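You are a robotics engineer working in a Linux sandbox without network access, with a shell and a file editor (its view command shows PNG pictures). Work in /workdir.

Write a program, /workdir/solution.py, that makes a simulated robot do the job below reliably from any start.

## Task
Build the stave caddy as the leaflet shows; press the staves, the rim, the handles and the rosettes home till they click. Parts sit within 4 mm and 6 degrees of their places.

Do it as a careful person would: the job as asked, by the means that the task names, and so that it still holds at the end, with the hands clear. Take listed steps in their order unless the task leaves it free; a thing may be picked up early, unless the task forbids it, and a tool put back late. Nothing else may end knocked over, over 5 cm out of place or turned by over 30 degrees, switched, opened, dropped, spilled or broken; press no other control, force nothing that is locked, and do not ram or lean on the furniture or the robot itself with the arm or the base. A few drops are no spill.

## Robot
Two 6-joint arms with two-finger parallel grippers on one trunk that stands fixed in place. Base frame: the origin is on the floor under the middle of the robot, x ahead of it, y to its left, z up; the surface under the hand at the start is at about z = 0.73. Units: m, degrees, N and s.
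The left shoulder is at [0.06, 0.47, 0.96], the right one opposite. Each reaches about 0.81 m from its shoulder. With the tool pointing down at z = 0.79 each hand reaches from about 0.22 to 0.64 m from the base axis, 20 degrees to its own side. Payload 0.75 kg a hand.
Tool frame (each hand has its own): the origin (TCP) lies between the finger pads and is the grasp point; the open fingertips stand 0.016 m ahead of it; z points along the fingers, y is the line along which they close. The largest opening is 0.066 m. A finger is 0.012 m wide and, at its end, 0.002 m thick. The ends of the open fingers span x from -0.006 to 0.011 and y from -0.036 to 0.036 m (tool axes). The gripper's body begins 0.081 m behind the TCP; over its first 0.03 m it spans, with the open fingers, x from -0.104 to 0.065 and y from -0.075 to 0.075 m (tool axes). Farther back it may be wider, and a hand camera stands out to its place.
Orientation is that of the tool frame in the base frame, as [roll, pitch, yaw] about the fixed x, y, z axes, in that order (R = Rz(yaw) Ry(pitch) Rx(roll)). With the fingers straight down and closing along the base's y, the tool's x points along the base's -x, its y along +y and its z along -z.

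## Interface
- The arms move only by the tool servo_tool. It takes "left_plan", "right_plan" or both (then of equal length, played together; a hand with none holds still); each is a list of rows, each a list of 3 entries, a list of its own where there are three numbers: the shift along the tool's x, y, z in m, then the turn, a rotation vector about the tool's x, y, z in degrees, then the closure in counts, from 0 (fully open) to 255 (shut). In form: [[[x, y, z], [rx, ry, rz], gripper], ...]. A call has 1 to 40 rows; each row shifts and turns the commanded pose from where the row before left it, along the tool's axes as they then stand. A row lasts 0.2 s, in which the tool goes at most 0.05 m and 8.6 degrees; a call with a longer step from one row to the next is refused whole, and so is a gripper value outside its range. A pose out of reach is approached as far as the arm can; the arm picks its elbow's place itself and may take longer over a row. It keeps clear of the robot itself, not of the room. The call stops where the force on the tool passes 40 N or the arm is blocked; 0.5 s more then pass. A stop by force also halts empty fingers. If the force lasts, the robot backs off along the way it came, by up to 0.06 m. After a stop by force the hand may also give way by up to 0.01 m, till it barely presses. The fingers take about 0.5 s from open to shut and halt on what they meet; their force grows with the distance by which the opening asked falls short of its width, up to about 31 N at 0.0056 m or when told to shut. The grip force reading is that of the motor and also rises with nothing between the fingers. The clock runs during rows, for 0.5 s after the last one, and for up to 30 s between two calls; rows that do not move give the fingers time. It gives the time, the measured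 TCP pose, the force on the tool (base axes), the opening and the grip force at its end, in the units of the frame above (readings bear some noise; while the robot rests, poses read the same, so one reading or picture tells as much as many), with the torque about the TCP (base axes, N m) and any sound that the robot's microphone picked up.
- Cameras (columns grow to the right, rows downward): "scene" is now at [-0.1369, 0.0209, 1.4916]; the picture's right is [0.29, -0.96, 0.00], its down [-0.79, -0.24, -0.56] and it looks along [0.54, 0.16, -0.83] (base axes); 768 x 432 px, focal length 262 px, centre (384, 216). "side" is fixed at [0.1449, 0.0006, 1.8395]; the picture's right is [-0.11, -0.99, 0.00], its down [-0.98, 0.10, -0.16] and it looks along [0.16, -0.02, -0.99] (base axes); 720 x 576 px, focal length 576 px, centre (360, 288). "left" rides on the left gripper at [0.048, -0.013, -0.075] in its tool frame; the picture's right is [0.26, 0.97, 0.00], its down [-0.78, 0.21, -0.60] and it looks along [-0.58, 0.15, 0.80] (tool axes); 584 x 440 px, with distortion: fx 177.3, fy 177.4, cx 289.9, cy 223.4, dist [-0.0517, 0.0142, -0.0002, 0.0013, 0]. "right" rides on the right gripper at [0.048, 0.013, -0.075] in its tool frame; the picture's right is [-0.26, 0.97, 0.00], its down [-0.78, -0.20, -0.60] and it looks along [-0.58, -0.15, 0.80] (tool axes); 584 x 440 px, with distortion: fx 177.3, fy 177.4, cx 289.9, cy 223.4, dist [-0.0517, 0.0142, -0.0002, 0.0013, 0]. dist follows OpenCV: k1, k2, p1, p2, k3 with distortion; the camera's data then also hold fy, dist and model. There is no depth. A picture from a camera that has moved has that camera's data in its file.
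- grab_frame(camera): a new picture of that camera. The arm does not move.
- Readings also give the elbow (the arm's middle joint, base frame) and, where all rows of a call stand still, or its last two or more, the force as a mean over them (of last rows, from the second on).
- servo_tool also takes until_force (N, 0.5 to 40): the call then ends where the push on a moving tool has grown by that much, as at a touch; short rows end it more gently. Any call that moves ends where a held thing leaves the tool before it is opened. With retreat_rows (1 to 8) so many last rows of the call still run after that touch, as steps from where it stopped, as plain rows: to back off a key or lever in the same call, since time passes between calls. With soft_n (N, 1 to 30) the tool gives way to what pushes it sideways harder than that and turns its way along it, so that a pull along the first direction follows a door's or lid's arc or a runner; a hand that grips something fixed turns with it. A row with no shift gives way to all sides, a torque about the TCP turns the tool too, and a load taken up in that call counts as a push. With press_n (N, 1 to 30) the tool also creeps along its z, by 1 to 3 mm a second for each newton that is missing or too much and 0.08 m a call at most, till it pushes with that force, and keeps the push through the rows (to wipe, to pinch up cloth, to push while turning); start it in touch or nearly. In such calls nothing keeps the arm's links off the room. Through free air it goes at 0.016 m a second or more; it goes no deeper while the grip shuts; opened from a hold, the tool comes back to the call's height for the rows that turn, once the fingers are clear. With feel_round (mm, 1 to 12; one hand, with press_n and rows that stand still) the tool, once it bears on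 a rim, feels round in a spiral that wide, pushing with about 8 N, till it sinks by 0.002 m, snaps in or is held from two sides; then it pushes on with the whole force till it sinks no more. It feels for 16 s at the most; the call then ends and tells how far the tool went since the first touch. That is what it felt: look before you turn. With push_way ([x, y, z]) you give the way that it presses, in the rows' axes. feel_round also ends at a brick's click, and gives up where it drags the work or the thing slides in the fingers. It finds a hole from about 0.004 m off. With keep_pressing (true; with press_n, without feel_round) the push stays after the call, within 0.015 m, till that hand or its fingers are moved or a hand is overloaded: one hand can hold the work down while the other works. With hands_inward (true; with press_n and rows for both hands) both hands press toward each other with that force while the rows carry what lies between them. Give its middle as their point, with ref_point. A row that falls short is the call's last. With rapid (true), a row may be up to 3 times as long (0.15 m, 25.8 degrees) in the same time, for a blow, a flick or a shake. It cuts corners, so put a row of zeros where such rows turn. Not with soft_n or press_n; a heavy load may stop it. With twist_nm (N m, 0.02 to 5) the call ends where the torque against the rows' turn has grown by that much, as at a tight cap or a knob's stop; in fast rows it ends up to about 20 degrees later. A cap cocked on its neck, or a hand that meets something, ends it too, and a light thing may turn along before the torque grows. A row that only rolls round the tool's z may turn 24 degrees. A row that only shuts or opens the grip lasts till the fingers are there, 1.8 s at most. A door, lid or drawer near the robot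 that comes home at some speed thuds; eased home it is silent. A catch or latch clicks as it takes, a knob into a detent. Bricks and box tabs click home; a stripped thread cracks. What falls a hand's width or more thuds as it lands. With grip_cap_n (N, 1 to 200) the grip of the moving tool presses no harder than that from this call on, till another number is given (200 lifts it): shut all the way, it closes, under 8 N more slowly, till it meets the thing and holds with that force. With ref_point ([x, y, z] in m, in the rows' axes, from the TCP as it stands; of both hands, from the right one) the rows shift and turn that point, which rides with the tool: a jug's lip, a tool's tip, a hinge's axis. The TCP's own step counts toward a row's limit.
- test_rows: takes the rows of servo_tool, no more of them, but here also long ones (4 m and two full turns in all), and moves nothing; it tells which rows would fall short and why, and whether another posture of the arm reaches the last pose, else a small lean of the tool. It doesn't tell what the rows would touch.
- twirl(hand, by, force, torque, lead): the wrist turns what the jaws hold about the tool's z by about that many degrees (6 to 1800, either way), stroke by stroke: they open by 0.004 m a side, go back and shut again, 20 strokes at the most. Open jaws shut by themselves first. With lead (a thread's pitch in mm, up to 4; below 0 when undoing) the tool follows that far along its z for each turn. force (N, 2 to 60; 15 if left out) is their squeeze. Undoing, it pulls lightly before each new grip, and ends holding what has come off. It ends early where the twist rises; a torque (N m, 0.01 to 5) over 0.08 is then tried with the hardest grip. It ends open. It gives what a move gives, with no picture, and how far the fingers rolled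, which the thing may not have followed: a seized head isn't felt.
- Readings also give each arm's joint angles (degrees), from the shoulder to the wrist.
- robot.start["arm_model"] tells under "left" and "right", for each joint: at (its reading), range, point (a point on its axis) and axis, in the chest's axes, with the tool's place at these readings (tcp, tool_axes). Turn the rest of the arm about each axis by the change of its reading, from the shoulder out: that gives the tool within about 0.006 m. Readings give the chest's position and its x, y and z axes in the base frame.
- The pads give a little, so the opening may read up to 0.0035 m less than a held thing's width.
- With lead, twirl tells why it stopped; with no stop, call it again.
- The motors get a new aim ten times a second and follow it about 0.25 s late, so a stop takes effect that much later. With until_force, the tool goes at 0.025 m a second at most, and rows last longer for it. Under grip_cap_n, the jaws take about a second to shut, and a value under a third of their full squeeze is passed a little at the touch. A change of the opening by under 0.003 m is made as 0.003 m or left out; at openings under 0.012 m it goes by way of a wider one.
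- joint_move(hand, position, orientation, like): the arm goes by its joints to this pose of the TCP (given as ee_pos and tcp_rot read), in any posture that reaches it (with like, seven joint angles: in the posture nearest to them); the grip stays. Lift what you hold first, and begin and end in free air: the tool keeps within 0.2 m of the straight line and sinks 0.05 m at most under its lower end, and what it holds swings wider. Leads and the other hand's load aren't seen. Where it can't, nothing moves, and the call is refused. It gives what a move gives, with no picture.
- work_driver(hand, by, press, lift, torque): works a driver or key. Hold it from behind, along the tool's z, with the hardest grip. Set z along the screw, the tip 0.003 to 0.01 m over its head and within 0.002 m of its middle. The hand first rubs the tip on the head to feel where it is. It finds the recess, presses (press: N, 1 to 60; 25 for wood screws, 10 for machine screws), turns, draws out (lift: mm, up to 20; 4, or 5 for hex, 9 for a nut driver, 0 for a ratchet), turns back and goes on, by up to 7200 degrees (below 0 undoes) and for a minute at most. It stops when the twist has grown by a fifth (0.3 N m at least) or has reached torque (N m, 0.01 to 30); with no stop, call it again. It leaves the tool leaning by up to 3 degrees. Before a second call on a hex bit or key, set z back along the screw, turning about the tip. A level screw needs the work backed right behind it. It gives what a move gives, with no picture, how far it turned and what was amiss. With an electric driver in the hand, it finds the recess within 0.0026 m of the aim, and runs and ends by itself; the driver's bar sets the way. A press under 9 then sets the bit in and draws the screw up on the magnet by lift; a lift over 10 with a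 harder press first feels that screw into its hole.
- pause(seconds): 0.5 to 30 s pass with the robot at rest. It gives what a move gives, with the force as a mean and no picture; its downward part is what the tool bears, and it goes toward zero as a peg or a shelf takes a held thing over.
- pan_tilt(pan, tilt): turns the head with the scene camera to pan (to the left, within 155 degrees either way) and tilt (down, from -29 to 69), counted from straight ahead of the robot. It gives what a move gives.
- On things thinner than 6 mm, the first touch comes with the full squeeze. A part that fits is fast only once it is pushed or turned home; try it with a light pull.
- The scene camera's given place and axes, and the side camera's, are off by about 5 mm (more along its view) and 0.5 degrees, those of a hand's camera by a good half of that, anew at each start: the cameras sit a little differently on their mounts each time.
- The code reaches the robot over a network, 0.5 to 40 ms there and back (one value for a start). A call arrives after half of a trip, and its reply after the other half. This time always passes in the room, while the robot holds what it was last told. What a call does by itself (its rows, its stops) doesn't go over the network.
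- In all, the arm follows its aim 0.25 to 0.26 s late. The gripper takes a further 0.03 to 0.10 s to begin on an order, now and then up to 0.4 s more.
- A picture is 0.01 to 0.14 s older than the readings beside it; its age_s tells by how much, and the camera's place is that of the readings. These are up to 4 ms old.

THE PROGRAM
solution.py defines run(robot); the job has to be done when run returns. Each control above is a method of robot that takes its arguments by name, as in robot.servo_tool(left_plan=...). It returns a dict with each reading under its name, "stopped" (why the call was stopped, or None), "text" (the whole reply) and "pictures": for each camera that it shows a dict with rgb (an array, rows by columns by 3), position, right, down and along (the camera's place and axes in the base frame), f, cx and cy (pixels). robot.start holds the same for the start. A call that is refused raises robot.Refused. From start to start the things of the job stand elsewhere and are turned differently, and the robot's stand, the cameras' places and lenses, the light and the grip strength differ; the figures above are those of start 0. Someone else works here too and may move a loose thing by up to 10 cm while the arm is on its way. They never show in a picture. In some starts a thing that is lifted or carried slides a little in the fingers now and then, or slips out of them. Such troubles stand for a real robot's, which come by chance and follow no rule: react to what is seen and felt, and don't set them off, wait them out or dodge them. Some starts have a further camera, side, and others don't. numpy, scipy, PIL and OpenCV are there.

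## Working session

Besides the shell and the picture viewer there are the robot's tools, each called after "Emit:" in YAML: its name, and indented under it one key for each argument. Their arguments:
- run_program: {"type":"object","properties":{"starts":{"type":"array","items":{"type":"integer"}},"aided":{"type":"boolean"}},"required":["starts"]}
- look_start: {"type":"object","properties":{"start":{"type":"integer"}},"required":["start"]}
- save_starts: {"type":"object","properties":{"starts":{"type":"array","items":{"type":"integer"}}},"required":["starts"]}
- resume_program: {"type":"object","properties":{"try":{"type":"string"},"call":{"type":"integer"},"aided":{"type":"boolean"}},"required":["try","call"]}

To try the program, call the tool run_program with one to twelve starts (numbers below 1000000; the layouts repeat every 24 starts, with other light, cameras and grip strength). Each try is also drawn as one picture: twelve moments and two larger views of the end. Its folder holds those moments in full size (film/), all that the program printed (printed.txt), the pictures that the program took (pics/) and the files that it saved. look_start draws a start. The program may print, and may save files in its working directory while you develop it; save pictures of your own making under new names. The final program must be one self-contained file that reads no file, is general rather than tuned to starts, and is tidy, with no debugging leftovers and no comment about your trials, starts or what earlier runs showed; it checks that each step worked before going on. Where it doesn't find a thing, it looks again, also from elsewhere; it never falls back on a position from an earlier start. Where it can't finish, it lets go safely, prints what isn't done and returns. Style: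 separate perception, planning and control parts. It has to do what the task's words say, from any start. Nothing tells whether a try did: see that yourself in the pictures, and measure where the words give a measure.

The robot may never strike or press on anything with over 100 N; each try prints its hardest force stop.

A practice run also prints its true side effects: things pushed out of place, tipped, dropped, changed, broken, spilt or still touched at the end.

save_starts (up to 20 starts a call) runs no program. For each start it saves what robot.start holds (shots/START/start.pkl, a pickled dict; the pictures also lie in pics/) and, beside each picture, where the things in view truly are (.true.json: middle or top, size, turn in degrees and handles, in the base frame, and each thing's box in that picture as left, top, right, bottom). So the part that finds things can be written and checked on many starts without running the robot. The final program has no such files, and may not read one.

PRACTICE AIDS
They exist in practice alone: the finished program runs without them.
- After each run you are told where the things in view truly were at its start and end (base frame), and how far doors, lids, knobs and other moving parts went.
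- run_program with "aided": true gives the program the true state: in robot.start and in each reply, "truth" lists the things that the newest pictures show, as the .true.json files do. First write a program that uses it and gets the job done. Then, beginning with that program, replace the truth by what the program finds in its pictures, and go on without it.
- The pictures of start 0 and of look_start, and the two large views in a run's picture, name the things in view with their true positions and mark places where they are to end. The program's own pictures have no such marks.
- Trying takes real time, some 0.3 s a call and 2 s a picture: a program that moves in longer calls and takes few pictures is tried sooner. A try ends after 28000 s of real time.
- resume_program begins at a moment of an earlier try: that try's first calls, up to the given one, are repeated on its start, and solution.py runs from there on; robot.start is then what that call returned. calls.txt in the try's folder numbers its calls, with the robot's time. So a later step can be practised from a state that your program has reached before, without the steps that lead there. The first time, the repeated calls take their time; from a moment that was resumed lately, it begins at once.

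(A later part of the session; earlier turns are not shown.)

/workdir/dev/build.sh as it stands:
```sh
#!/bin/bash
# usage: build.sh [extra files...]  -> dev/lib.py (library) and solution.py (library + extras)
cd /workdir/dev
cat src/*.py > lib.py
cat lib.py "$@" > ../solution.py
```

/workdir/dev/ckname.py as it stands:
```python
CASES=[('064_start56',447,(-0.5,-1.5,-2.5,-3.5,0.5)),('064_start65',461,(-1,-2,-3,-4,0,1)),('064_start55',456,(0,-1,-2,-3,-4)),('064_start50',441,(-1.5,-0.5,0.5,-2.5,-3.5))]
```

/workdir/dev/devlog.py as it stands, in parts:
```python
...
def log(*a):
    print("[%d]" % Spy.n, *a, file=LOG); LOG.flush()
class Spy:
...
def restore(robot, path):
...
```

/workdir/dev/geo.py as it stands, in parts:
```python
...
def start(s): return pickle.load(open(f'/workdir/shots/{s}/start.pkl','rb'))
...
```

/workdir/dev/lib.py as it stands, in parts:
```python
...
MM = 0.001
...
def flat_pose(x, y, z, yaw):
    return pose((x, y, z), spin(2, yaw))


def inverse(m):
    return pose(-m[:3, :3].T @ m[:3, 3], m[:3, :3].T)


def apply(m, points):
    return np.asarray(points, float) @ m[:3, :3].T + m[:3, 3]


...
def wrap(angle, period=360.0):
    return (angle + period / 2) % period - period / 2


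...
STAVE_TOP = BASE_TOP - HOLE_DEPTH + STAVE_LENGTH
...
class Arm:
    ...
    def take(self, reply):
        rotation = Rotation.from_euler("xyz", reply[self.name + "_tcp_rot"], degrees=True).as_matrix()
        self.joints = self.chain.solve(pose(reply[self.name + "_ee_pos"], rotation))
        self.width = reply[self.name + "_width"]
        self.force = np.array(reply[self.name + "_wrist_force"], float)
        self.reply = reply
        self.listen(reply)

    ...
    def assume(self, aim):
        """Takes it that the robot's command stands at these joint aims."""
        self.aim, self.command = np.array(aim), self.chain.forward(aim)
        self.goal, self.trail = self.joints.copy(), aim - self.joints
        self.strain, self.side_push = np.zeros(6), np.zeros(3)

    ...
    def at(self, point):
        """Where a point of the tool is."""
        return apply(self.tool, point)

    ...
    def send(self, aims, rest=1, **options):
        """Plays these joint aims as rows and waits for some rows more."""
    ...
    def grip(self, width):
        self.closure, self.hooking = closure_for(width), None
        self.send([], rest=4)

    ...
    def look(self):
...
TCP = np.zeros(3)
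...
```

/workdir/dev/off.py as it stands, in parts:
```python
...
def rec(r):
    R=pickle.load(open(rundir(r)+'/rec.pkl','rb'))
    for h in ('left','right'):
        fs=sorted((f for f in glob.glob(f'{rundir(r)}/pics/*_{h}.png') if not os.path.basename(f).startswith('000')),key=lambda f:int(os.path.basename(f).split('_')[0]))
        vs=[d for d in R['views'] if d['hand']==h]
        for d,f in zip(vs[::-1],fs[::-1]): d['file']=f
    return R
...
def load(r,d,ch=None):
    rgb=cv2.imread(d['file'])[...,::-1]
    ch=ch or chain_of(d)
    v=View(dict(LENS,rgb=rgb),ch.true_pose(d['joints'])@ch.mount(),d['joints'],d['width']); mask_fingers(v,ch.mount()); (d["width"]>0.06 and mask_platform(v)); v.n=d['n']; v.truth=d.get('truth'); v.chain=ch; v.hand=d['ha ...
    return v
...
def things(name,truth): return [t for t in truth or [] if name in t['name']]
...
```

```bash
cd /workdir/runs; sed -n 253,292p 071_start70/log.txt | cut -c1-200; echo; sed -n 218,243p 071_start73/log.txt | cut -c1-200; cat ../dev/src/44_bands.py
```

```text
[571] TRUTH True True 
[571] checkpoint band
[575] band grip [347.38 152.31 738.  ] 0.0 0.63 0.0 [-18.   48.   15.6]
[577] band again [0.46 0.88 0.  ] 0.63
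[580] reached [-0.45 -1.69 -1.04]
[581] band reached [-0.55 -1.55 -0.88]
[582] band play 0.008 0.008
[584] band play 0.008 0.007
[586] band play 0.008 0.007
[590] held band [-6.89  0.69  0.09 12.  ] 0.455
[594] TROUBLE the band is not to be seen in the fingers
[597] checkpoint trouble
[599] caddy [-0.09 -0.16 -0.07] 0.011 [0.8] [0.88 0.65 0.58 0.95 0.81 0.85 0.76 0.89 0.89 0.69]
[599] band on [-11.55  11.27  81.06  18.5    0.  ] 0.143 0.0
[601] caddy [ 0.05  0.16 -0.2 ] 0.026 [0.85] [0.89 0.79 0.96 0.95 0.87 0.84 0.64 0.82 0.76 0.97]
[601] band on [-5.33 11.55 95.02 -1.66  1.34] 0.081 0.0
[601] TRUTH False False [([0.302, -0.042, 0.793], 0.0, 0)]
[605] band grip [347.81 154.7  738.  ] 0.0 0.63 0.0 [-18.   48.   15.6]
[607] band again [-0.23  1.31  0.  ] 0.637
[609] reached [ 0.25 -1.27 -0.47]
[610] band reached [ 0.03 -0.78 -0.49]
[611] band play 0.008 0.008
[613] band play 0.008 0.007
[615] band play 0.008 0.007
[619] held band [-0.    0.1  -0.48 11.19] 0.702
[619] caddy [ 0.15  0.21 -0.56] 0.106 [0.81] [0.87 0.   0.   0.73 0.91 0.   0.   0.7  0.9  0.  ]
[621] held band [-0.34 -0.27  0.48 11.68] 0.674
[621] caddy [ 0.12 -0.26 -0.3 ] -0.096 [0.89] [0.9  0.   0.   0.92 0.92 0.   0.   0.83 0.88 0.  ]
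[627] stage [-3.   -2.77  0.26]
[628] stage [-0.77 -1.12 -1.39]
[629] stage [ -0.24  -1.23 -12.32]
[633] caddy [-0.77 -0.54  0.23] 0.253 [0.82] [0.78 0.77 0.68 0.95 1.   0.91 0.79 0.76 0.72 0.85]
[633] band on [  6.7 -15.8  64.   -7.6  13.4] 0.645 0.21
[635] caddy [ 0.25  0.41 -0.16] -0.037 [0.86] [0.88 0.73 0.95 0.95 0.91 0.89 0.7  0.84 0.81 0.95]
[635] band on [  5.2  -15.8   63.89  -8.4    9.4 ] 0.682 0.175
[635] TRUTH False True 
[635] free [0.16 0.14] [-18.   48.   15.6] 0.0 -0.053
[638] reached [-2.82 -1.02 -8.17]
[638] TROUBLE the fingers have met something
[641] checkpoint trouble

[555] band grip [258.71 454.07 738.  ] 0.0 0.576 16.0 [-16.31  48.    15.78]
[557] band again [ 0.3  -0.03  0.  ] 0.748
[559] reached [-0.56  0.17 -0.27]
[560] band reached [ 0.38  0.51 -3.01]
[561] band play 0.009 0.008
[563] band play 0.008 0.007
[565] band play 0.009 0.007
[567] band play 0.009 0.007
[569] band play 0.007 0.007
[571] band play 0.008 0.007
[576] held band [ 0.6  -0.71 -1.   -2.55] 0.651
[576] caddy [0.28 0.7  0.04] 0.255 [0.8] [0.77 0.   0.   0.77 0.95 0.   0.   0.74 0.77 0.  ]
[578] held band [ 0.45 -1.06 -0.23 -2.19] 0.633
[578] caddy [ 0.35 -0.04  1.  ] -0.349 [0.78] [0.83 0.   0.   0.56 0.9  0.   0.   0.9  0.72 0.  ]
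[580] stage [-3.02 -2.73  0.29]
[581] stage [-1.53 -1.29 -1.56]
[582] stage [ -0.72  -0.89 -12.16]
[586] caddy [-0.59 -0.7   0.11] 0.002 [0.83] [0.89 0.69 0.77 0.8  0.91 0.63 0.95 0.91 0.83 0.93]
[586] band on [  7.3   -8.78  40.65 -31.56  13.4 ] 0.469 0.388
[588] caddy [-0.24 -0.05  0.14] 0.074 [0.85] [0.89 0.63 0.83 0.95 1.   0.74 0.81 0.91 0.78 0.93]
[588] band on [  8.04  -8.17  40.94 -32.    13.4 ] 0.458 0.392
[588] TRUTH False True 
[588] free [0.23 0.52] [-22.   48.   15.6] 0.0 -0.315
[594] reached [ 0.81 -2.08 -6.82]
[594] TROUBLE the fingers have met something
[597] checkpoint trouble


def ring_line(half_x, half_y, radius, step):
    """Points and tangents along a rectangle with rounded corners."""
    points, tangents = [], []
    for angle, (out, along) in zip((0, 90, 180, 270), itertools.cycle([(half_x, half_y), (half_y, half_x)])):
        straight = np.linspace(radius - along, along - radius, int(2 * along / step))
        points += [out * heading(angle) + s * heading(angle + 90) for s in straight]
        points.append((out - radius) * heading(angle) + (along - radius) * heading(angle + 90) + radius * heading(angle + 45))
        tangents += [heading(angle + 90)] * len(straight) + [heading(angle + 135)]
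    return np.array(points), np.array(tangents)


BAND_LINE = ring_line(*BAND_HALF, BAND_CORNER, 3.5 * MM)


def band_wall(places, eye):
    """Middle points and tangents of a band's wall, and the offsets to its outline as seen from the eye."""
    axes, origins = np.swapaxes(places[..., :3, :3], -1, -2), places[..., None, :3, 3]
    centres, tangents, up = (BAND_LINE[0] + BAND_HEIGHT / 2 * UP) @ axes + origins, BAND_LINE[1] @ axes, axes[..., 2:, :]
    side = unit(np.cross(tangents, centres - eye))
    return centres, tangents, 3 * MM * side + 5.2 * MM * np.sign((side * up).sum(-1, keepdims=True)) * up


def band_outline(place, eye):
    """Points and tangents of both outlines of a band's wall."""
    centres, tangents, offsets = band_wall(place, eye)
    return np.vstack([centres + offsets, centres - offsets]), np.vstack([tangents, tangents])


def band_relief(view, places):
    """How clearly the wall of a band at each of these poses stands out from both its sides (0 to 1)."""
    if "relief" not in view.cache:
        light = cv2.GaussianBlur(np.log(view.rgb + 25), (0, 0), 0.8)
        grey = light.mean(2, keepdims=True)
        view.cache["relief"] = np.dstack([0.6 * grey + 1.5 * (light - grey), 0.5 * roughness(view)]).astype(np.float32)
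    centres, tangents, offsets = band_wall(places, view.eye)
    beyond = offsets + 3 * MM * unit(np.cross(tangents, np.cross(offsets, tangents)))
    pixels = view.project(np.array([centres + beyond, centres - beyond, centres + 0.55 * offsets, centres - 0.55 * offsets]))
    looks = view.read(pixels, view.cache["relief"])
    looks = ndimage.uniform_filter1d(looks, 3, axis=-2, mode="wrap")
    contrast = np.linalg.norm(looks[:2, None] - looks[2:], axis=-1).min((0, 1))
    shown = (view.read(pixels, view.free) > 0.99).all(0)
    return (shown * contrast / (contrast + 0.15)).sum(-1) / np.maximum(shown.sum(-1), 0.5 * shown.shape[-1])


def roughness(view):
    """How busy the picture is about each pixel, from 0 to 1."""
    if "rough" not in view.cache:
        light = cv2.GaussianBlur(np.log(view.rgb + 25), (0, 0), 0.8)
        slope = np.hypot(cv2.Sobel(light, cv2.CV_32F, 1, 0), cv2.Sobel(light, cv2.CV_32F, 0, 1)).mean(2) / 8
        view.cache["rough"] = cv2.GaussianBlur(slope / (slope + 0.04), (0, 0), 1.0)
    return view.cache["rough"]


def band_guesses(view, middle, half, z):
    """Poses of rings that are as large as a band and rougher than what is about them."""
    chart = Chart(middle, half, z + 0.6 * BAND_HEIGHT, 2 * MM)
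    shown = view.shows(chart.points)
    if not shown.any():
        return []
    layer = chart.of(view, roughness(view))
    layer = shown * (layer - np.median(layer[shown]))

    def paint(x, y):
        beyond = box_distance(x, y, *BAND_HALF, BAND_CORNER)
        wall, inside, outside = np.abs(beyond) < 4 * MM, np.abs(beyond + 20 * MM) < 6 * MM, np.abs(beyond - 16 * MM) < 4 * MM
        return wall / wall.sum() - 0.7 * inside / inside.sum() - 0.3 * outside / outside.sum()

    found = chart.matches(layer, paint, 0.1, np.arange(0, 180, 4), 6, 0.06)
    return [flat_pose(x, y, z, yaw) for x, y, yaw, score in found if score > 0.16]


def fit_band(views, place):
    """The pose of a band that lies flat, from a guess, and how well its outline and relief bear it out."""
    def relief(trials):
        places = np.array([moved(place, trial) for trial in trials])
        return np.mean([band_relief(view, places) for view in views], 0)

    start, best = climb(relief, np.zeros(3), (4, 4, 2.5), 3)
    change, marks = fit_outline(views, lambda c, eye: band_outline(moved(place, start + c), eye), (2, 2, 1.5), reaches=(3, 2, 1.5))
    return moved(place, start + change), (support(marks) + best) / 2


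def band_contrast(view, places):
    """How clearly the colour changes across the outline of a band at each of these poses (0 to 1)."""
    if "hue" not in view.cache:
        light = cv2.GaussianBlur(np.log(view.rgb + 25), (0, 0), 1.0)
        view.cache["hue"] = 4 * light - 3.7 * light.mean(2, keepdims=True)
    centres, tangents, offsets = band_wall(places, view.eye)
    across = 1.5 * MM * unit(np.cross(tangents, np.cross(offsets, tangents)))
    pixels = view.project(centres + np.multiply.outer([1, -1], [offsets - across, offsets + across]))
    hues, shown = view.read(pixels, view.cache["hue"]), (view.read(pixels, view.free) > 0.99).all(1)
    changes = ndimage.uniform_filter1d((hues[:, 0] - hues[:, 1]) * shown[..., None], 5, axis=-2, mode="wrap")
    contrast = np.linalg.norm(changes, axis=-1)
    return (contrast / (contrast + 0.15) * shown).sum((0, -1)) / np.maximum(shown.sum((0, -1)), 0.6 * shown.shape[-1])


def about_wall(roll):
    """The turn about the gripped wall, in a band's frame, that raises the opposite wall."""
    pivot = np.array([0, BAND_HALF[1], BAND_HEIGHT / 2])
    return pose(pivot, spin(0, -roll)) @ pose(-pivot)


def sight_held_band(views, tools, load):
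    """The pose in the tool frame of a band that may have slid, swung or drooped in the fingers, and its contrast."""
    def slid(trial):
        return nudged(np.eye(4), (trial[0], 0, trial[1], 0, trial[2], 0)) @ load @ about_wall(-trial[3])

    def score(trials):
        loads = np.diag([1, 0.985, 1, 1]) @ np.array([slid(trial) for trial in trials])
        contrast = np.mean([band_contrast(view, tool @ loads) for view, tool in zip(views, tools)], 0)
        return contrast - 0.008 * (soften(trials / (5, 1.5, 2, 3), 1) ** 2).sum(1)

    trials = np.array(list(itertools.product(np.arange(-9.6, 9.7, 1.6), (-3, 0, 3, 6), range(-15, 16, 3), (0, 4, 8, 12))))
    best, contrast = climb(score, trials[score(trials).argmax()], (1, 2, 2, 1.5))
    note("held band", best, contrast)
    return slid(best), contrast


def band_tint(view, places, colour):
    """The share of the visible top of a band, at each of these poses, that has this colour."""
    if colour not in view.cache:
        red, green, blue = np.moveaxis(cv2.GaussianBlur(view.rgb + 10, (0, 0), 1), -1, 0)
        brown = (red > 1.5 * blue) & (red * blue < 1.17 * green ** 2)
        colours = np.select([brown, red + blue - 2 * green > 21, green < 120], ["brown", "pink", "black"], "cream")
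        view.cache[colour] = np.float32(colours == colour)
    pixels = view.project(band_wall(places, view.eye)[0] + 5.5 * MM * places[..., None, :3, 2])
    shown = view.read(pixels, view.free) > 0.99
    return (view.read(pixels, view.cache[colour]) * shown).sum(-1) / np.maximum(shown.sum(-1), 0.35 * shown.shape[-1])


def sight_placed_band(views, base, layer):
    """The pose of a band that has been let go over the staves, on its layer or caught by their tops; None if it is not there."""
    def poses(trials):
        middles = np.array([pose(trial[:3] * MM, spin(1, trial[4]) @ spin(0, trial[3])) for trial in trials])
        return base @ middles @ pose(-BAND_HEIGHT / 2 * UP)

    def score(trials):
        return np.concatenate([np.mean([band_contrast(view, places) * band_tint(view, places, BANDS[layer]) for view in views], 0)
                               for places in np.array_split(poses(trials), len(trials) // 1000 + 1)])

    middle = (layer + 0.5) * BAND_HEIGHT / MM
    seated = np.array(list(itertools.product(range(-2, 3), range(-2, 3), middle + np.array([-2, 0, 2]), [0], [0])))
    caught = np.array(list(itertools.product(range(-9, 10, 3), range(-12, 13, 3), (88, 92, 96), range(-40, 41, 8), range(-21, 22, 7))), float)
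    caught[:, 2] -= np.abs(np.sin(np.radians(caught[:, 3:]))) @ BAND_HALF[::-1] / MM
    caught = caught[caught[:, 2] > middle + 4]
    scores = score(seated)
    best, likeness = max((seated[scores.argmax()], scores.max() + 0.03),
                         climb(score, caught[score(caught).argmax()], (1.5, 1.5, 2, 3, 3), 4), key=lambda fit: fit[1])
    note("band on", best, likeness, scores.max())
    return poses([best])[0] if likeness > 0.45 else None


def find_bands(view, middle, half, z):
    """The poses of the bands that the view seems to show at height z, by colour."""
    found = {}
    for place, backing in sorted((fit_band([view], guess) for guess in band_guesses(view, middle, half, z)), key=lambda fit: -fit[1]):
        for colour in BANDS:
            if backing > 0.47 and band_tint(view, place, colour) > 0.6:
                found.setdefault(colour, place)
    return found
```

```bash
cd /workdir/dev; cat rp.py rp2.py multi.py views.py; ./py views.py 071_start70 590 619 621 633 && cp ../v/a.png ../v/b.png; ./py views.py 071_start73 576 578 586 588
```

```text
@guarded
def run(robot):
    import glob
    best = None
    for run_, n0, n1 in CASES:
        R = pickle.load(open('/workdir/runs/%s/rec.pkl' % run_, 'rb'))
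        r = [c for c in R['calls'] if c[0] == n0][0][3]
        d = np.linalg.norm(np.subtract(r['left_ee_pos'], robot.start['left_ee_pos'])) * 1000 + abs(r['time_s'] - robot.start['time_s'])
        if best is None or d < best[0]: best = (d, run_, n0, n1, R)
    d, run_, n0, n1, R = best
    n = max(k for k in (int(f.split('_')[-1][:-4]) for f in glob.glob('/workdir/runs/%s/ck_*.pkl' % run_)) if k <= n0)
    job = restore(robot, '/workdir/runs/%s/ck_%d.pkl' % (run_, n)); Spy.n = 1000
    arm = job.left; arm.take(robot.start); arm.closure = arm.hooking = 224
    sends = [x for x in R['notes'] if x[0] == 'send']
    arm.assume([x for x in sends if x[1] <= n0][-1][4])
    log("case", d, run_); arm.look()
    for x in sends:
        if n0 < x[1] <= n1:
            if len(x[3]) == 0: arm.grip(0.03)
            else: arm.send(x[3])
            arm.look()

def pick(robot):
    import glob
    best = None
    for run_, n0, n1 in CASES:
        R = pickle.load(open('/workdir/runs/%s/rec.pkl' % run_, 'rb'))
        r = [c for c in R['calls'] if c[0] == n0][0][3]
        d = np.linalg.norm(np.subtract(r['left_ee_pos'], robot.start['left_ee_pos'])) * 1000 + abs(r['time_s'] - robot.start['time_s'])
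        if best is None or d < best[0]: best = (d, run_, n0, n1, R)
    d, run_, n0, n1, R = best
    n = max(k for k in (int(f.split('_')[-1][:-4]) for f in glob.glob('/workdir/runs/%s/ck_*.pkl' % run_)) if k <= n0)
    job = restore(robot, '/workdir/runs/%s/ck_%d.pkl' % (run_, n)); Spy.n = 1000
    arm = job.left; arm.take(robot.start); arm.closure = arm.hooking = 224
    last = [x for x in R['notes'] if x[0] == 'send' and x[1] <= n0][-1]
    arm.assume(last[4]); arm.trails = last[8]; arm.adrift = False
    return job, arm, n1
def show(arm, tag):
    arm.look(); b = things('base')
    B = flat_pose(*b[0]['centre'][:2], STAVE_TOP, b[0]['yaw'])
    if B[0, 0] < 0: B = B @ flat_pose(0, 0, 0, 180)
    t = max([x for x in things('band') if np.linalg.norm(x['centre'][:2] - B[:2, 3]) < 0.05], key=lambda x: x['centre'][2])
    inhand = apply(inverse(arm.tool), t['centre']) / MM
    log("SHOW", tag, (apply(inverse(B), t['centre']) / MM).round(0), 'tilt', t['tilt'], 'yaw', wrap(t['yaw'] - b[0]['yaw'], 180), 'in hand', inhand.round(0), 'base', b[0]['centre'][:2], arm.width)
    return t['tilt'] < 20 and t['centre'][2] > 0.815
@guarded
def run(robot):
    self, arm, draws = pick(robot)
    arm.load_bodies = BAND_BODY
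    grips = [inverse(about_wall(5) @ g) for g, _ in band_grips([0])]
    def off(load):
        band = arm.tool @ load; want = turned_like(self.band_places(-0.013)[0], band); d, a = gap(band, want); return d / MM + a / 2
    taken = arm.load = min(grips, key=off); log("off", off(taken))
    near = np.sign(inverse(taken)[:3, 3]) * [1, 1, 0]
    def held_at(drawn, up, tilt):
        band = turned_like(self.band_places(0)[0], arm.tool @ arm.load)
        turn = from_rotvec(tilt * np.cross(near, UP) * [1, 0.6, 0])
        return band @ pose((drawn * near + up * UP) * MM, turn) @ inverse(arm.load)
    def where(): return apply(inverse(held_at(0, 0, 0) @ arm.load), apply(arm.tool, arm.load[:3, 3])) / MM * (near + UP)
    for draw in draws:
        view = arm.look(); arm.load, contrast = sight_held_band([view], [arm.tool], taken); self.confirm_caddy(arm, arm.past_load(view))
        arm.settle(held_at(-3, 13, 8), arm.load[:3, 3], within=0.8 * MM)
        for stage in [held_at(-3, 0, 8)], [held_at(draw, -1, 8)], [held_at(draw, -6, 4), held_at(draw / 2, -13, 1)]:
            arm.move(*stage, stride=0.003, free=False)
            if not show(arm, "%s %s" % (draw, where().round(1))): return
        arm.move(held_at(-0.5, -6, 4), held_at(-1, 0, 8), held_at(-3, 18, 8), stride=0.003, free=False)
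        if not show(arm, "up"): return

def pick_case(robot):
    best = None
    for run_, n, what in CASES:
        path = '/workdir/runs/%s/ck_%d.pkl' % (run_, n)
        job = restore(robot, path)
        r = max((job.left.reply, job.right.reply), key=lambda r: r["time_s"])
        d = sum(np.linalg.norm(np.subtract(r[k], robot.start[k])) for k in ("left_ee_pos", "right_ee_pos")) * 1000 + abs(r["time_s"] - robot.start["time_s"]) / 20
        if best is None or d < best[0]: best = (d, path, what)
    log("case", *best)
    return restore(robot, best[1]), best[2]
@guarded
def run(robot):
    job, what = pick_case(robot)
    exec(what, globals(), dict(job=job, robot=robot))
# usage: views.py RUN [n ...|-k] [c=3] [s=0.9]
from off import *
import sys
r=sys.argv[1]; opt=dict(a.split('=') for a in sys.argv[2:] if '=' in a); ns=[int(a) for a in sys.argv[2:] if '=' not in a]
V=rec(r)['views']
V=V[ns[0]:] if ns and ns[0]<0 else [d for d in V if not ns or d['n'] in ns]
ims=[]
for d in V:
    im=cv2.imread(d['file'])[:int(opt.get('h',345))].copy(); cv2.putText(im,'%d %s'%(d['n'],d['hand'][0]),(4,14),0,0.5,(0,255,255),1); ims.append(im)
mont(ims,'/workdir/v/a.png',int(opt.get('c',3)),float(opt.get('s',0.9)))
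```

View /workdir/v/b.png

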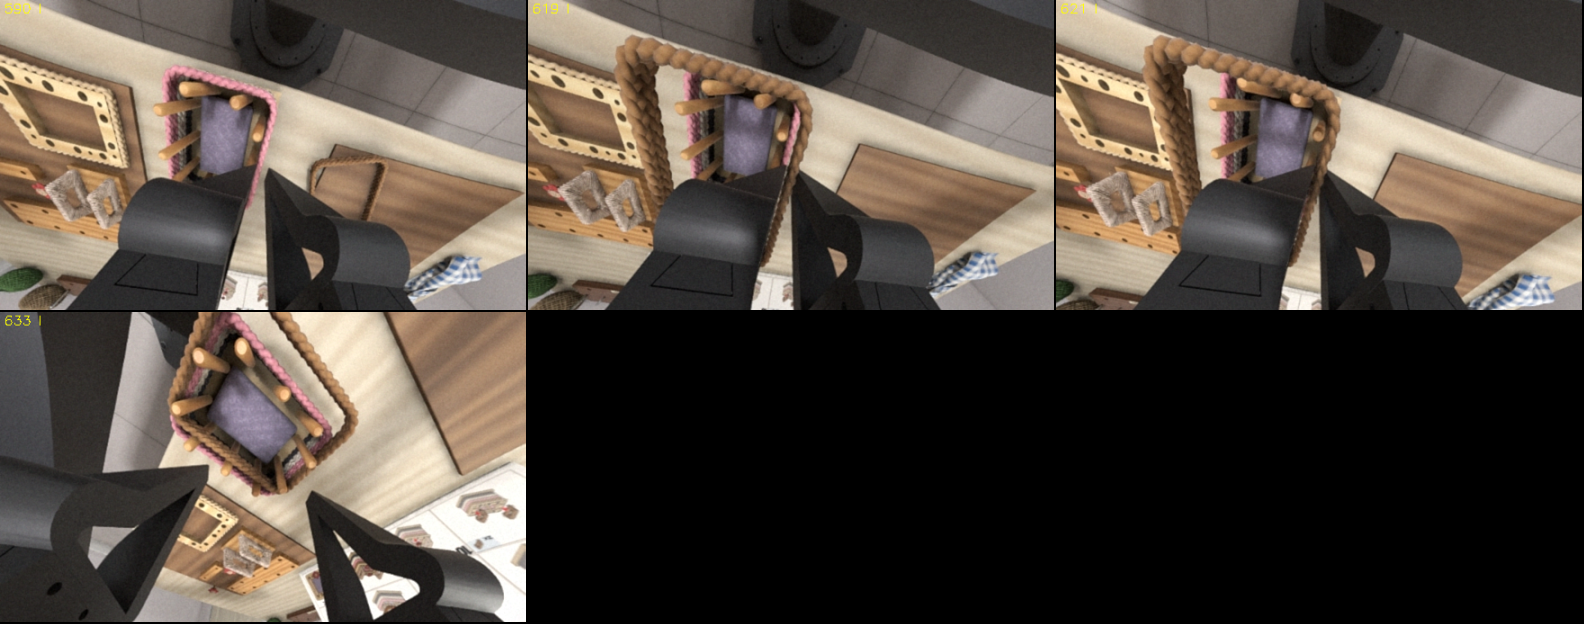

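View /workdir/v/a.png

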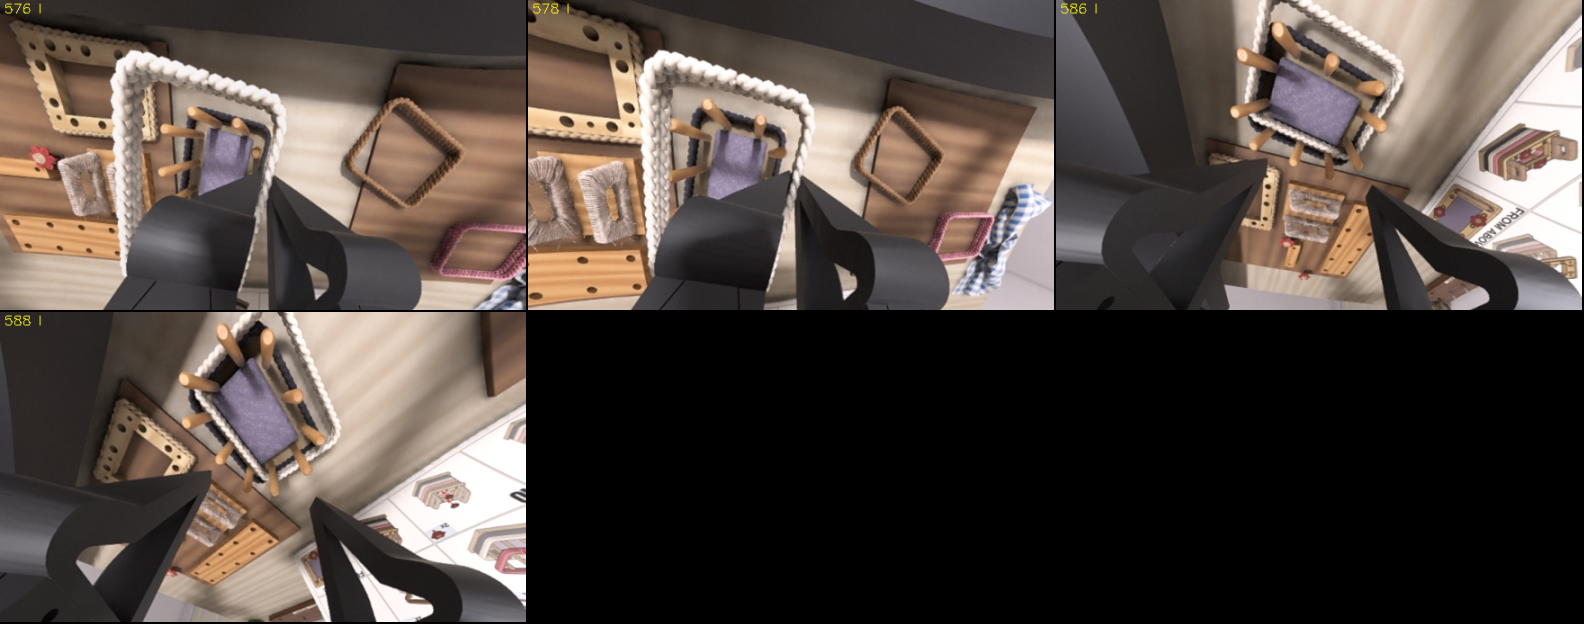

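```bash
cd /workdir/dev; sed -n 620,632p ../runs/071_start70/calls.txt | cut -c1-110; sed -n 577,585p ../runs/071_start73/calls.txt | cut -c1-110; cat > rp3.py <<'E'

def pick(robot):
    import glob
    best = None
    for run_, n0, n1 in CASES:
        R = pickle.load(open('/workdir/runs/%s/rec.pkl' % run_, 'rb'))
        r = [c for c in R['calls'] if c[0] == n0][0][3]
        d = np.linalg.norm(np.subtract(r['left_ee_pos'], robot.start['left_ee_pos'])) * 1000 + abs(r['time_s'] - robot.start['time_s'])
        if best is None or d < best[0]: best = (d, run_, n0, n1, R)
    d, run_, n0, n1, R = best
    n = max(k for k in (int(f.split('_')[-1][:-4]) for f in glob.glob('/workdir/runs/%s/ck_*.pkl' % run_)) if k <= n0)
    job = restore(robot, '/workdir/runs/%s/ck_%d.pkl' % (run_, n)); Spy.n = 1000
    arm = job.left; arm.take(robot.start); arm.closure = arm.hooking = 226
    last = [x for x in R['notes'] if x[0] == 'send' and x[1] <= n0][-1]
    arm.assume(last[4]); arm.trails = last[8]; arm.adrift = False
    return job, arm, [x for x in R['notes'] if x[0] == 'send' and n0 < x[1] <= n1]
def show(arm, tag):
    arm.look(); b = things('base')
    B = flat_pose(*b[0]['centre'][:2], STAVE_TOP, b[0]['yaw'])
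    if B[0, 0] < 0: B = B @ flat_pose(0, 0, 0, 180)
    t = max([x for x in things('band') if np.linalg.norm(x['centre'][:2] - B[:2, 3]) < 0.05], key=lambda x: x['centre'][2])
    inhand = apply(inverse(arm.tool), t['centre']) / MM
    log("SHOW", tag, (apply(inverse(B), t['centre']) / MM).round(0), 'tilt', t['tilt'], 'yaw', wrap(t['yaw'] - b[0]['yaw'], 180), 'in hand', inhand.round(0), 'base', b[0]['centre'][:2], arm.width, 'hand', (apply(inverse(B), arm.at(TCP))/MM).round(0))
@guarded
def run(robot):
    job, arm, sends = pick(robot)
    show(arm, 'start')
    for x in sends:
        if len(x[3]) == 0: arm.grip(0.03); show(arm, 'open')
        else:
            for part in np.array_split(x[3], min(2, len(x[3]))): arm.send(part); show(arm, x[1])
E
grep -c "" ../runs/071_start70/calls.txt; grep -h "held band" ../runs/071_start*/log.txt | awk '{print $NF}' | awk '$1<0.52' | wc -l;  grep -h "band reached" ../runs/071_start*/log.txt | wc -l; cat q5.py
```

```text
620 1106.0 s servo_tool
621 1106.0 s grab_frame
622 1108.3 s servo_tool
623 1109.5 s servo_tool
624 1111.2 s servo_tool
625 1112.3 s servo_tool
626 1114.0 s servo_tool
627 1115.9 s servo_tool
628 1117.7 s servo_tool
629 1120.4 s servo_tool
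630 1121.9 s servo_tool
631 1124.2 s servo_tool
632 1127.8 s servo_tool
577 1017.8 s servo_tool
578 1017.8 s grab_frame
579 1020.2 s servo_tool
580 1022.2 s servo_tool
581 1023.9 s servo_tool
582 1026.7 s servo_tool
583 1028.2 s servo_tool
584 1030.6 s servo_tool
585 1034.3 s servo_tool
774
10
51
from off import *
rows=pickle.load(open('q4.pkl','rb'))
last=None
for k,w,ok,d,n,*_ in rows:
    if d<'050': continue
    C={c[0]:c for c in pickle.load(open('/workdir/runs/'+d+'/rec.pkl','rb'))['calls']} if d!=last else C
    if d!=last: print(); print(d,end=' ')
    last=d
    ws=[C[m][3]['left_width']*1000 for m in range(n,n+4) if m in C and 'left_width' in C[m][3]]
    print('%s%s%s'%(k[0],'+' if ok else 'X','/'.join('%.1f'%x for x in ws)),end='  ')
```

```bash
cd /workdir/dev; echo "CASES = [('071_start70',626,631),('071_start73',579,584)]" > ckname.py; ./build.sh devlog.py ckname.py rp3.py; cat q4.py
```

```text
from off import *
import re
rows=[]
for d in sorted(glob.glob('/workdir/runs/0[4-6]*')):
    if not os.path.exists(d+'/log.txt') or not os.path.exists(d+'/rec.pkl'): continue
    L=open(d+'/log.txt').read().split('\n')
    if not any('band play' in l for l in L): continue
    C={c[0]:c for c in pickle.load(open(d+'/rec.pkl','rb'))['calls']}
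    for i,l in enumerate(L):
        if 'band play' in l:
            n=int(l[1:l.index(']')]); r=C[n][3]
            reached=L[i-1].split('reached')[-1]
            kind='free' if any(' free ' in x for x in L[i-4:i]) else 'tray'
            nxt=[x for x in L[i+1:i+6] if 'held band' in x or 'TROUBLE' in x][:1]
            ok=nxt and 'held band' in nxt[0] and float(nxt[0].split()[-1])>0.52
            rows.append((kind,r['left_width'],bool(ok),os.path.basename(d),n,reached,r['left_finger_force'],nxt[0].split('] ',1)[1][:60] if nxt else ''))
pickle.dump(rows,open('q4.pkl','wb'))
from collections import Counter
c=Counter((k,w,ok) for k,w,ok,*_ in rows)
for k in sorted(c): print(k,c[k])
for r in rows:
    if not r[2] and r[3]>'050': print(r)
```

Emit:
resume_program:
  try: "071_start70"
  call: 626
  aided: true

```text
start 70: the program ran to its end; ended at 1128 s after 17 calls; force stops 0; side effects: none; picture: runs/072_start70/film.png
truly, at the start (base frame, m): drilled caddy base middle [0.416, -0.033, 0.739], turned 59.0 degrees; lining pad middle [0.351, -0.434, 0.745], turned -87.0 degrees; plaited band middle [0.505, 0.141, 0.747], turned -85.0 degrees; plaited band middle [0.352, 0.34, 0.747], turned -88.0 degrees; plaited band middle [0.512, 0.345, 0.747], turned -88.0 degrees; plaited band middle [0.342, 0.145, 0.747], turned 20.0 degrees; wooden stave middle [0.525, -0.225, 0.786], turned -90.0 degrees; wooden stave middle [0.525, -0.275, 0.786], turned -90.0 degrees; wooden stave middle [0.525, -0.325, 0.786], turned -90.0 degrees; wooden stave middle [0.525, -0.375, 0.786], turned -90.0 degrees; wooden stave middle [0.525, -0.425, 0.786], turned -90.0 degrees; wooden stave middle [0.57, -0.225, 0.786], turned -90.0 degrees; wooden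 stave middle [0.57, -0.275, 0.786], turned -90.0 degrees; wooden stave middle [0.57, -0.325, 0.786], turned -90.0 degrees; wooden stave middle [0.57, -0.375, 0.786], turned -90.0 degrees; wooden stave middle [0.57, -0.425, 0.786], turned -90.0 degrees
truly, at the end (base frame, m): drilled caddy base middle [0.301, -0.041, 0.739], turned 0.0 degrees; lining pad middle [0.301, -0.043, 0.755], turned -179.0 degrees; plaited band middle [0.301, -0.042, 0.757], turned -180.0 degrees; plaited band middle [0.301, -0.041, 0.775], turned 0.0 degrees; plaited band middle [0.302, -0.042, 0.793], turned 0.0 degrees; plaited band middle [0.301, -0.023, 0.811], turned 0.0 degrees; wooden stave middle [0.337, -0.003, 0.784], turned -53.0 degrees; wooden stave middle [0.355, -0.023, 0.784], turned -10.0 degrees; wooden stave middle [0.301, -0.003, 0.784], turned -42.0 degrees; wooden stave middle [0.265, -0.003, 0.784], turned -37.0 degrees; wooden stave middle [0.355, -0.059, 0.784], turned -49.0 degrees; wooden stave middle [0.247, -0.024, 0.784], turned -37.0 degrees; wooden stave middle [0.337, -0.079, 0.784], turned -51.0 degrees; wooden stave middle [0.301, -0.079, 0.784], turned -43.0 degrees; wooden stave middle [0.247, -0.06, 0.784], turned -39.0 degrees; wooden stave middle [0.265, -0.08, 0.784], turned -41.0 degrees
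```

Emit:
resume_program:
  try: "071_start73"
  call: 579
  aided: true

```text
start 73: the program ran to its end; ended at 1035 s after 17 calls; force stops 0; side effects: none; picture: runs/073_start73/film.png
truly, at the start (base frame, m): drilled caddy base middle [0.292, 0.07, 0.739], turned -88.0 degrees; lining pad middle [0.211, -0.334, 0.745], turned -157.0 degrees; plaited band middle [0.438, 0.236, 0.747], turned 107.0 degrees; plaited band middle [0.24, 0.413, 0.747], turned 176.0 degrees; plaited band middle [0.42, 0.445, 0.747], turned -90.0 degrees; plaited band middle [0.28, 0.247, 0.747], turned -117.0 degrees; wooden stave middle [0.425, -0.125, 0.786], turned -90.0 degrees; wooden stave middle [0.425, -0.175, 0.786], turned -90.0 degrees; wooden stave middle [0.425, -0.225, 0.786], turned -90.0 degrees; wooden stave middle [0.425, -0.275, 0.786], turned -90.0 degrees; wooden stave middle [0.425, -0.325, 0.786], turned -90.0 degrees; wooden stave middle [0.47, -0.125, 0.786], turned -90.0 degrees; wooden stave middle [0.47, -0.175, 0.786], turned -90.0 degrees; wooden stave middle [0.47, -0.225, 0.786], turned -90.0 degrees; wooden stave middle [0.47, -0.275, 0.786], turned -90.0 degrees; wooden stave middle [0.47, -0.325, 0.786], turned -90.0 degrees
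truly, at the end (base frame, m): drilled caddy base middle [0.316, 0.002, 0.739], turned -10.0 degrees; lining pad middle [0.315, 0.003, 0.755], turned 170.0 degrees; plaited band middle [0.316, 0.001, 0.757], turned 170.0 degrees; plaited band middle [0.318, 0.013, 0.805], turned 170.0 degrees; plaited band middle [0.42, 0.443, 0.747], turned -90.0 degrees; plaited band middle [0.281, 0.245, 0.747], turned -116.0 degrees; wooden stave middle [0.358, 0.033, 0.784], turned -70.0 degrees; wooden stave middle [0.372, 0.01, 0.784], turned -61.0 degrees; wooden stave middle [0.323, 0.039, 0.784], turned -72.0 degrees; wooden stave middle [0.287, 0.045, 0.784], turned -51.0 degrees; wooden stave middle [0.366, -0.025, 0.784], turned -51.0 degrees; wooden stave middle [0.266, 0.028, 0.784], turned -69.0 degrees; wooden stave middle [0.345, -0.042, 0.784], turned -80.0 degrees; wooden stave middle [0.26, -0.007, 0.784], turned -73.0 degrees; wooden stave middle [0.31, -0.036, 0.784], turned -43.0 degrees; wooden stave middle [0.274, -0.03, 0.784], turned -25.0 degrees
```

```bash
cd /workdir/dev; cat ../runs/072*/log.txt ../runs/073*/log.txt | cut -c1-170; ./py views.py 072 h=300 s=0.8 && cp ../v/a.png ../v/b.png; ./py views.py 073 h=300 s=0.8
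```

```text
[1001] SHOW start [ 5. -5. 33.] tilt 8 yaw 1.0 in hand [-10. -55.   8.] base [0.301, -0.041] 0.0049 hand [-6. 50. 37.]
[1003] SHOW 627 [ 5. -4. 25.] tilt 8 yaw 1.0 in hand [-10. -54.   8.] base [0.301, -0.041] 0.0049 hand [-6. 51. 29.]
[1005] SHOW 627 [ 5. -5. 21.] tilt 8 yaw 0.0 in hand [ -9. -55.   9.] base [0.301, -0.041] 0.0049 hand [-6. 50. 25.]
[1007] SHOW 628 [ 3. -2. 20.] tilt 8 yaw 0.0 in hand [-10. -54.   8.] base [0.301, -0.041] 0.0049 hand [-8. 52. 23.]
[1009] SHOW 629 [ 3. -1. 14.] tilt 10 yaw 0.0 in hand [-10. -55.   8.] base [0.301, -0.041] 0.0049 hand [-8. 54. 14.]
[1011] SHOW 629 [1. 0. 7.] tilt 13 yaw 0.0 in hand [-10. -54.   9.] base [0.301, -0.041] 0.0049 hand [-10.  55.   4.]
[1013] SHOW open [  1.   9. -21.] tilt 0 yaw 0.0 in hand [-10. -40.  34.] base [0.301, -0.041] 0.03 hand [-10.  55.   4.]
[1015] SHOW 631 [  0.  18. -21.] tilt 0 yaw 0.0 in hand [ -9. -25.  61.] base [0.301, -0.041] 0.03 hand [-10.  56.  33.]
[1017] SHOW 631 [  0.  18. -21.] tilt 0 yaw 0.0 in hand [-10. -21.  81.] base [0.301, -0.041] 0.03 hand [-10.  55.  53.]
[1001] SHOW start [ 5. -4. 25.] tilt 8 yaw 0.0 in hand [ -8. -49.   6.] base [0.316, 0.002] 0.005 hand [-2. 43. 39.]
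[1003] SHOW 580 [  0.  11. -26.] tilt 38 yaw 0.0 in hand [-20. -38.  47.] base [0.316, 0.002] 0.0078 hand [-2. 44. 29.]
[1005] SHOW 580 [  0.  11. -27.] tilt 38 yaw 0.0 in hand [-18. -37.  44.] base [0.316, 0.002] 0.0078 hand [-2. 43. 24.]
[1007] SHOW 581 [  0.  11. -27.] tilt 38 yaw 0.0 in hand [-21. -39.  42.] base [0.316, 0.002] 0.0078 hand [-4. 45. 24.]
[1009] SHOW 582 [  0.  11. -27.] tilt 38 yaw 0.0 in hand [-18. -37.  39.] base [0.316, 0.002] 0.0078 hand [-5. 46. 17.]
[1011] SHOW 582 [  0.  11. -27.] tilt 38 yaw 0.0 in hand [-14. -36.  31.] base [0.316, 0.002] 0.0078 hand [-5. 48.  6.]
[1013] SHOW open [  0.  11. -27.] tilt 38 yaw 0.0 in hand [-14. -36.  31.] base [0.316, 0.002] 0.0297 hand [-5. 48.  6.]
[1015] SHOW 584 [  0.  11. -27.] tilt 38 yaw 0.0 in hand [-23. -36.  60.] base [0.316, 0.002] 0.0297 hand [-5. 48. 36.]
[1017] SHOW 584 [  0.  11. -27.] tilt 38 yaw 0.0 in hand [-30. -36.  79.] base [0.316, 0.002] 0.0297 hand [-6. 49. 56.]
```

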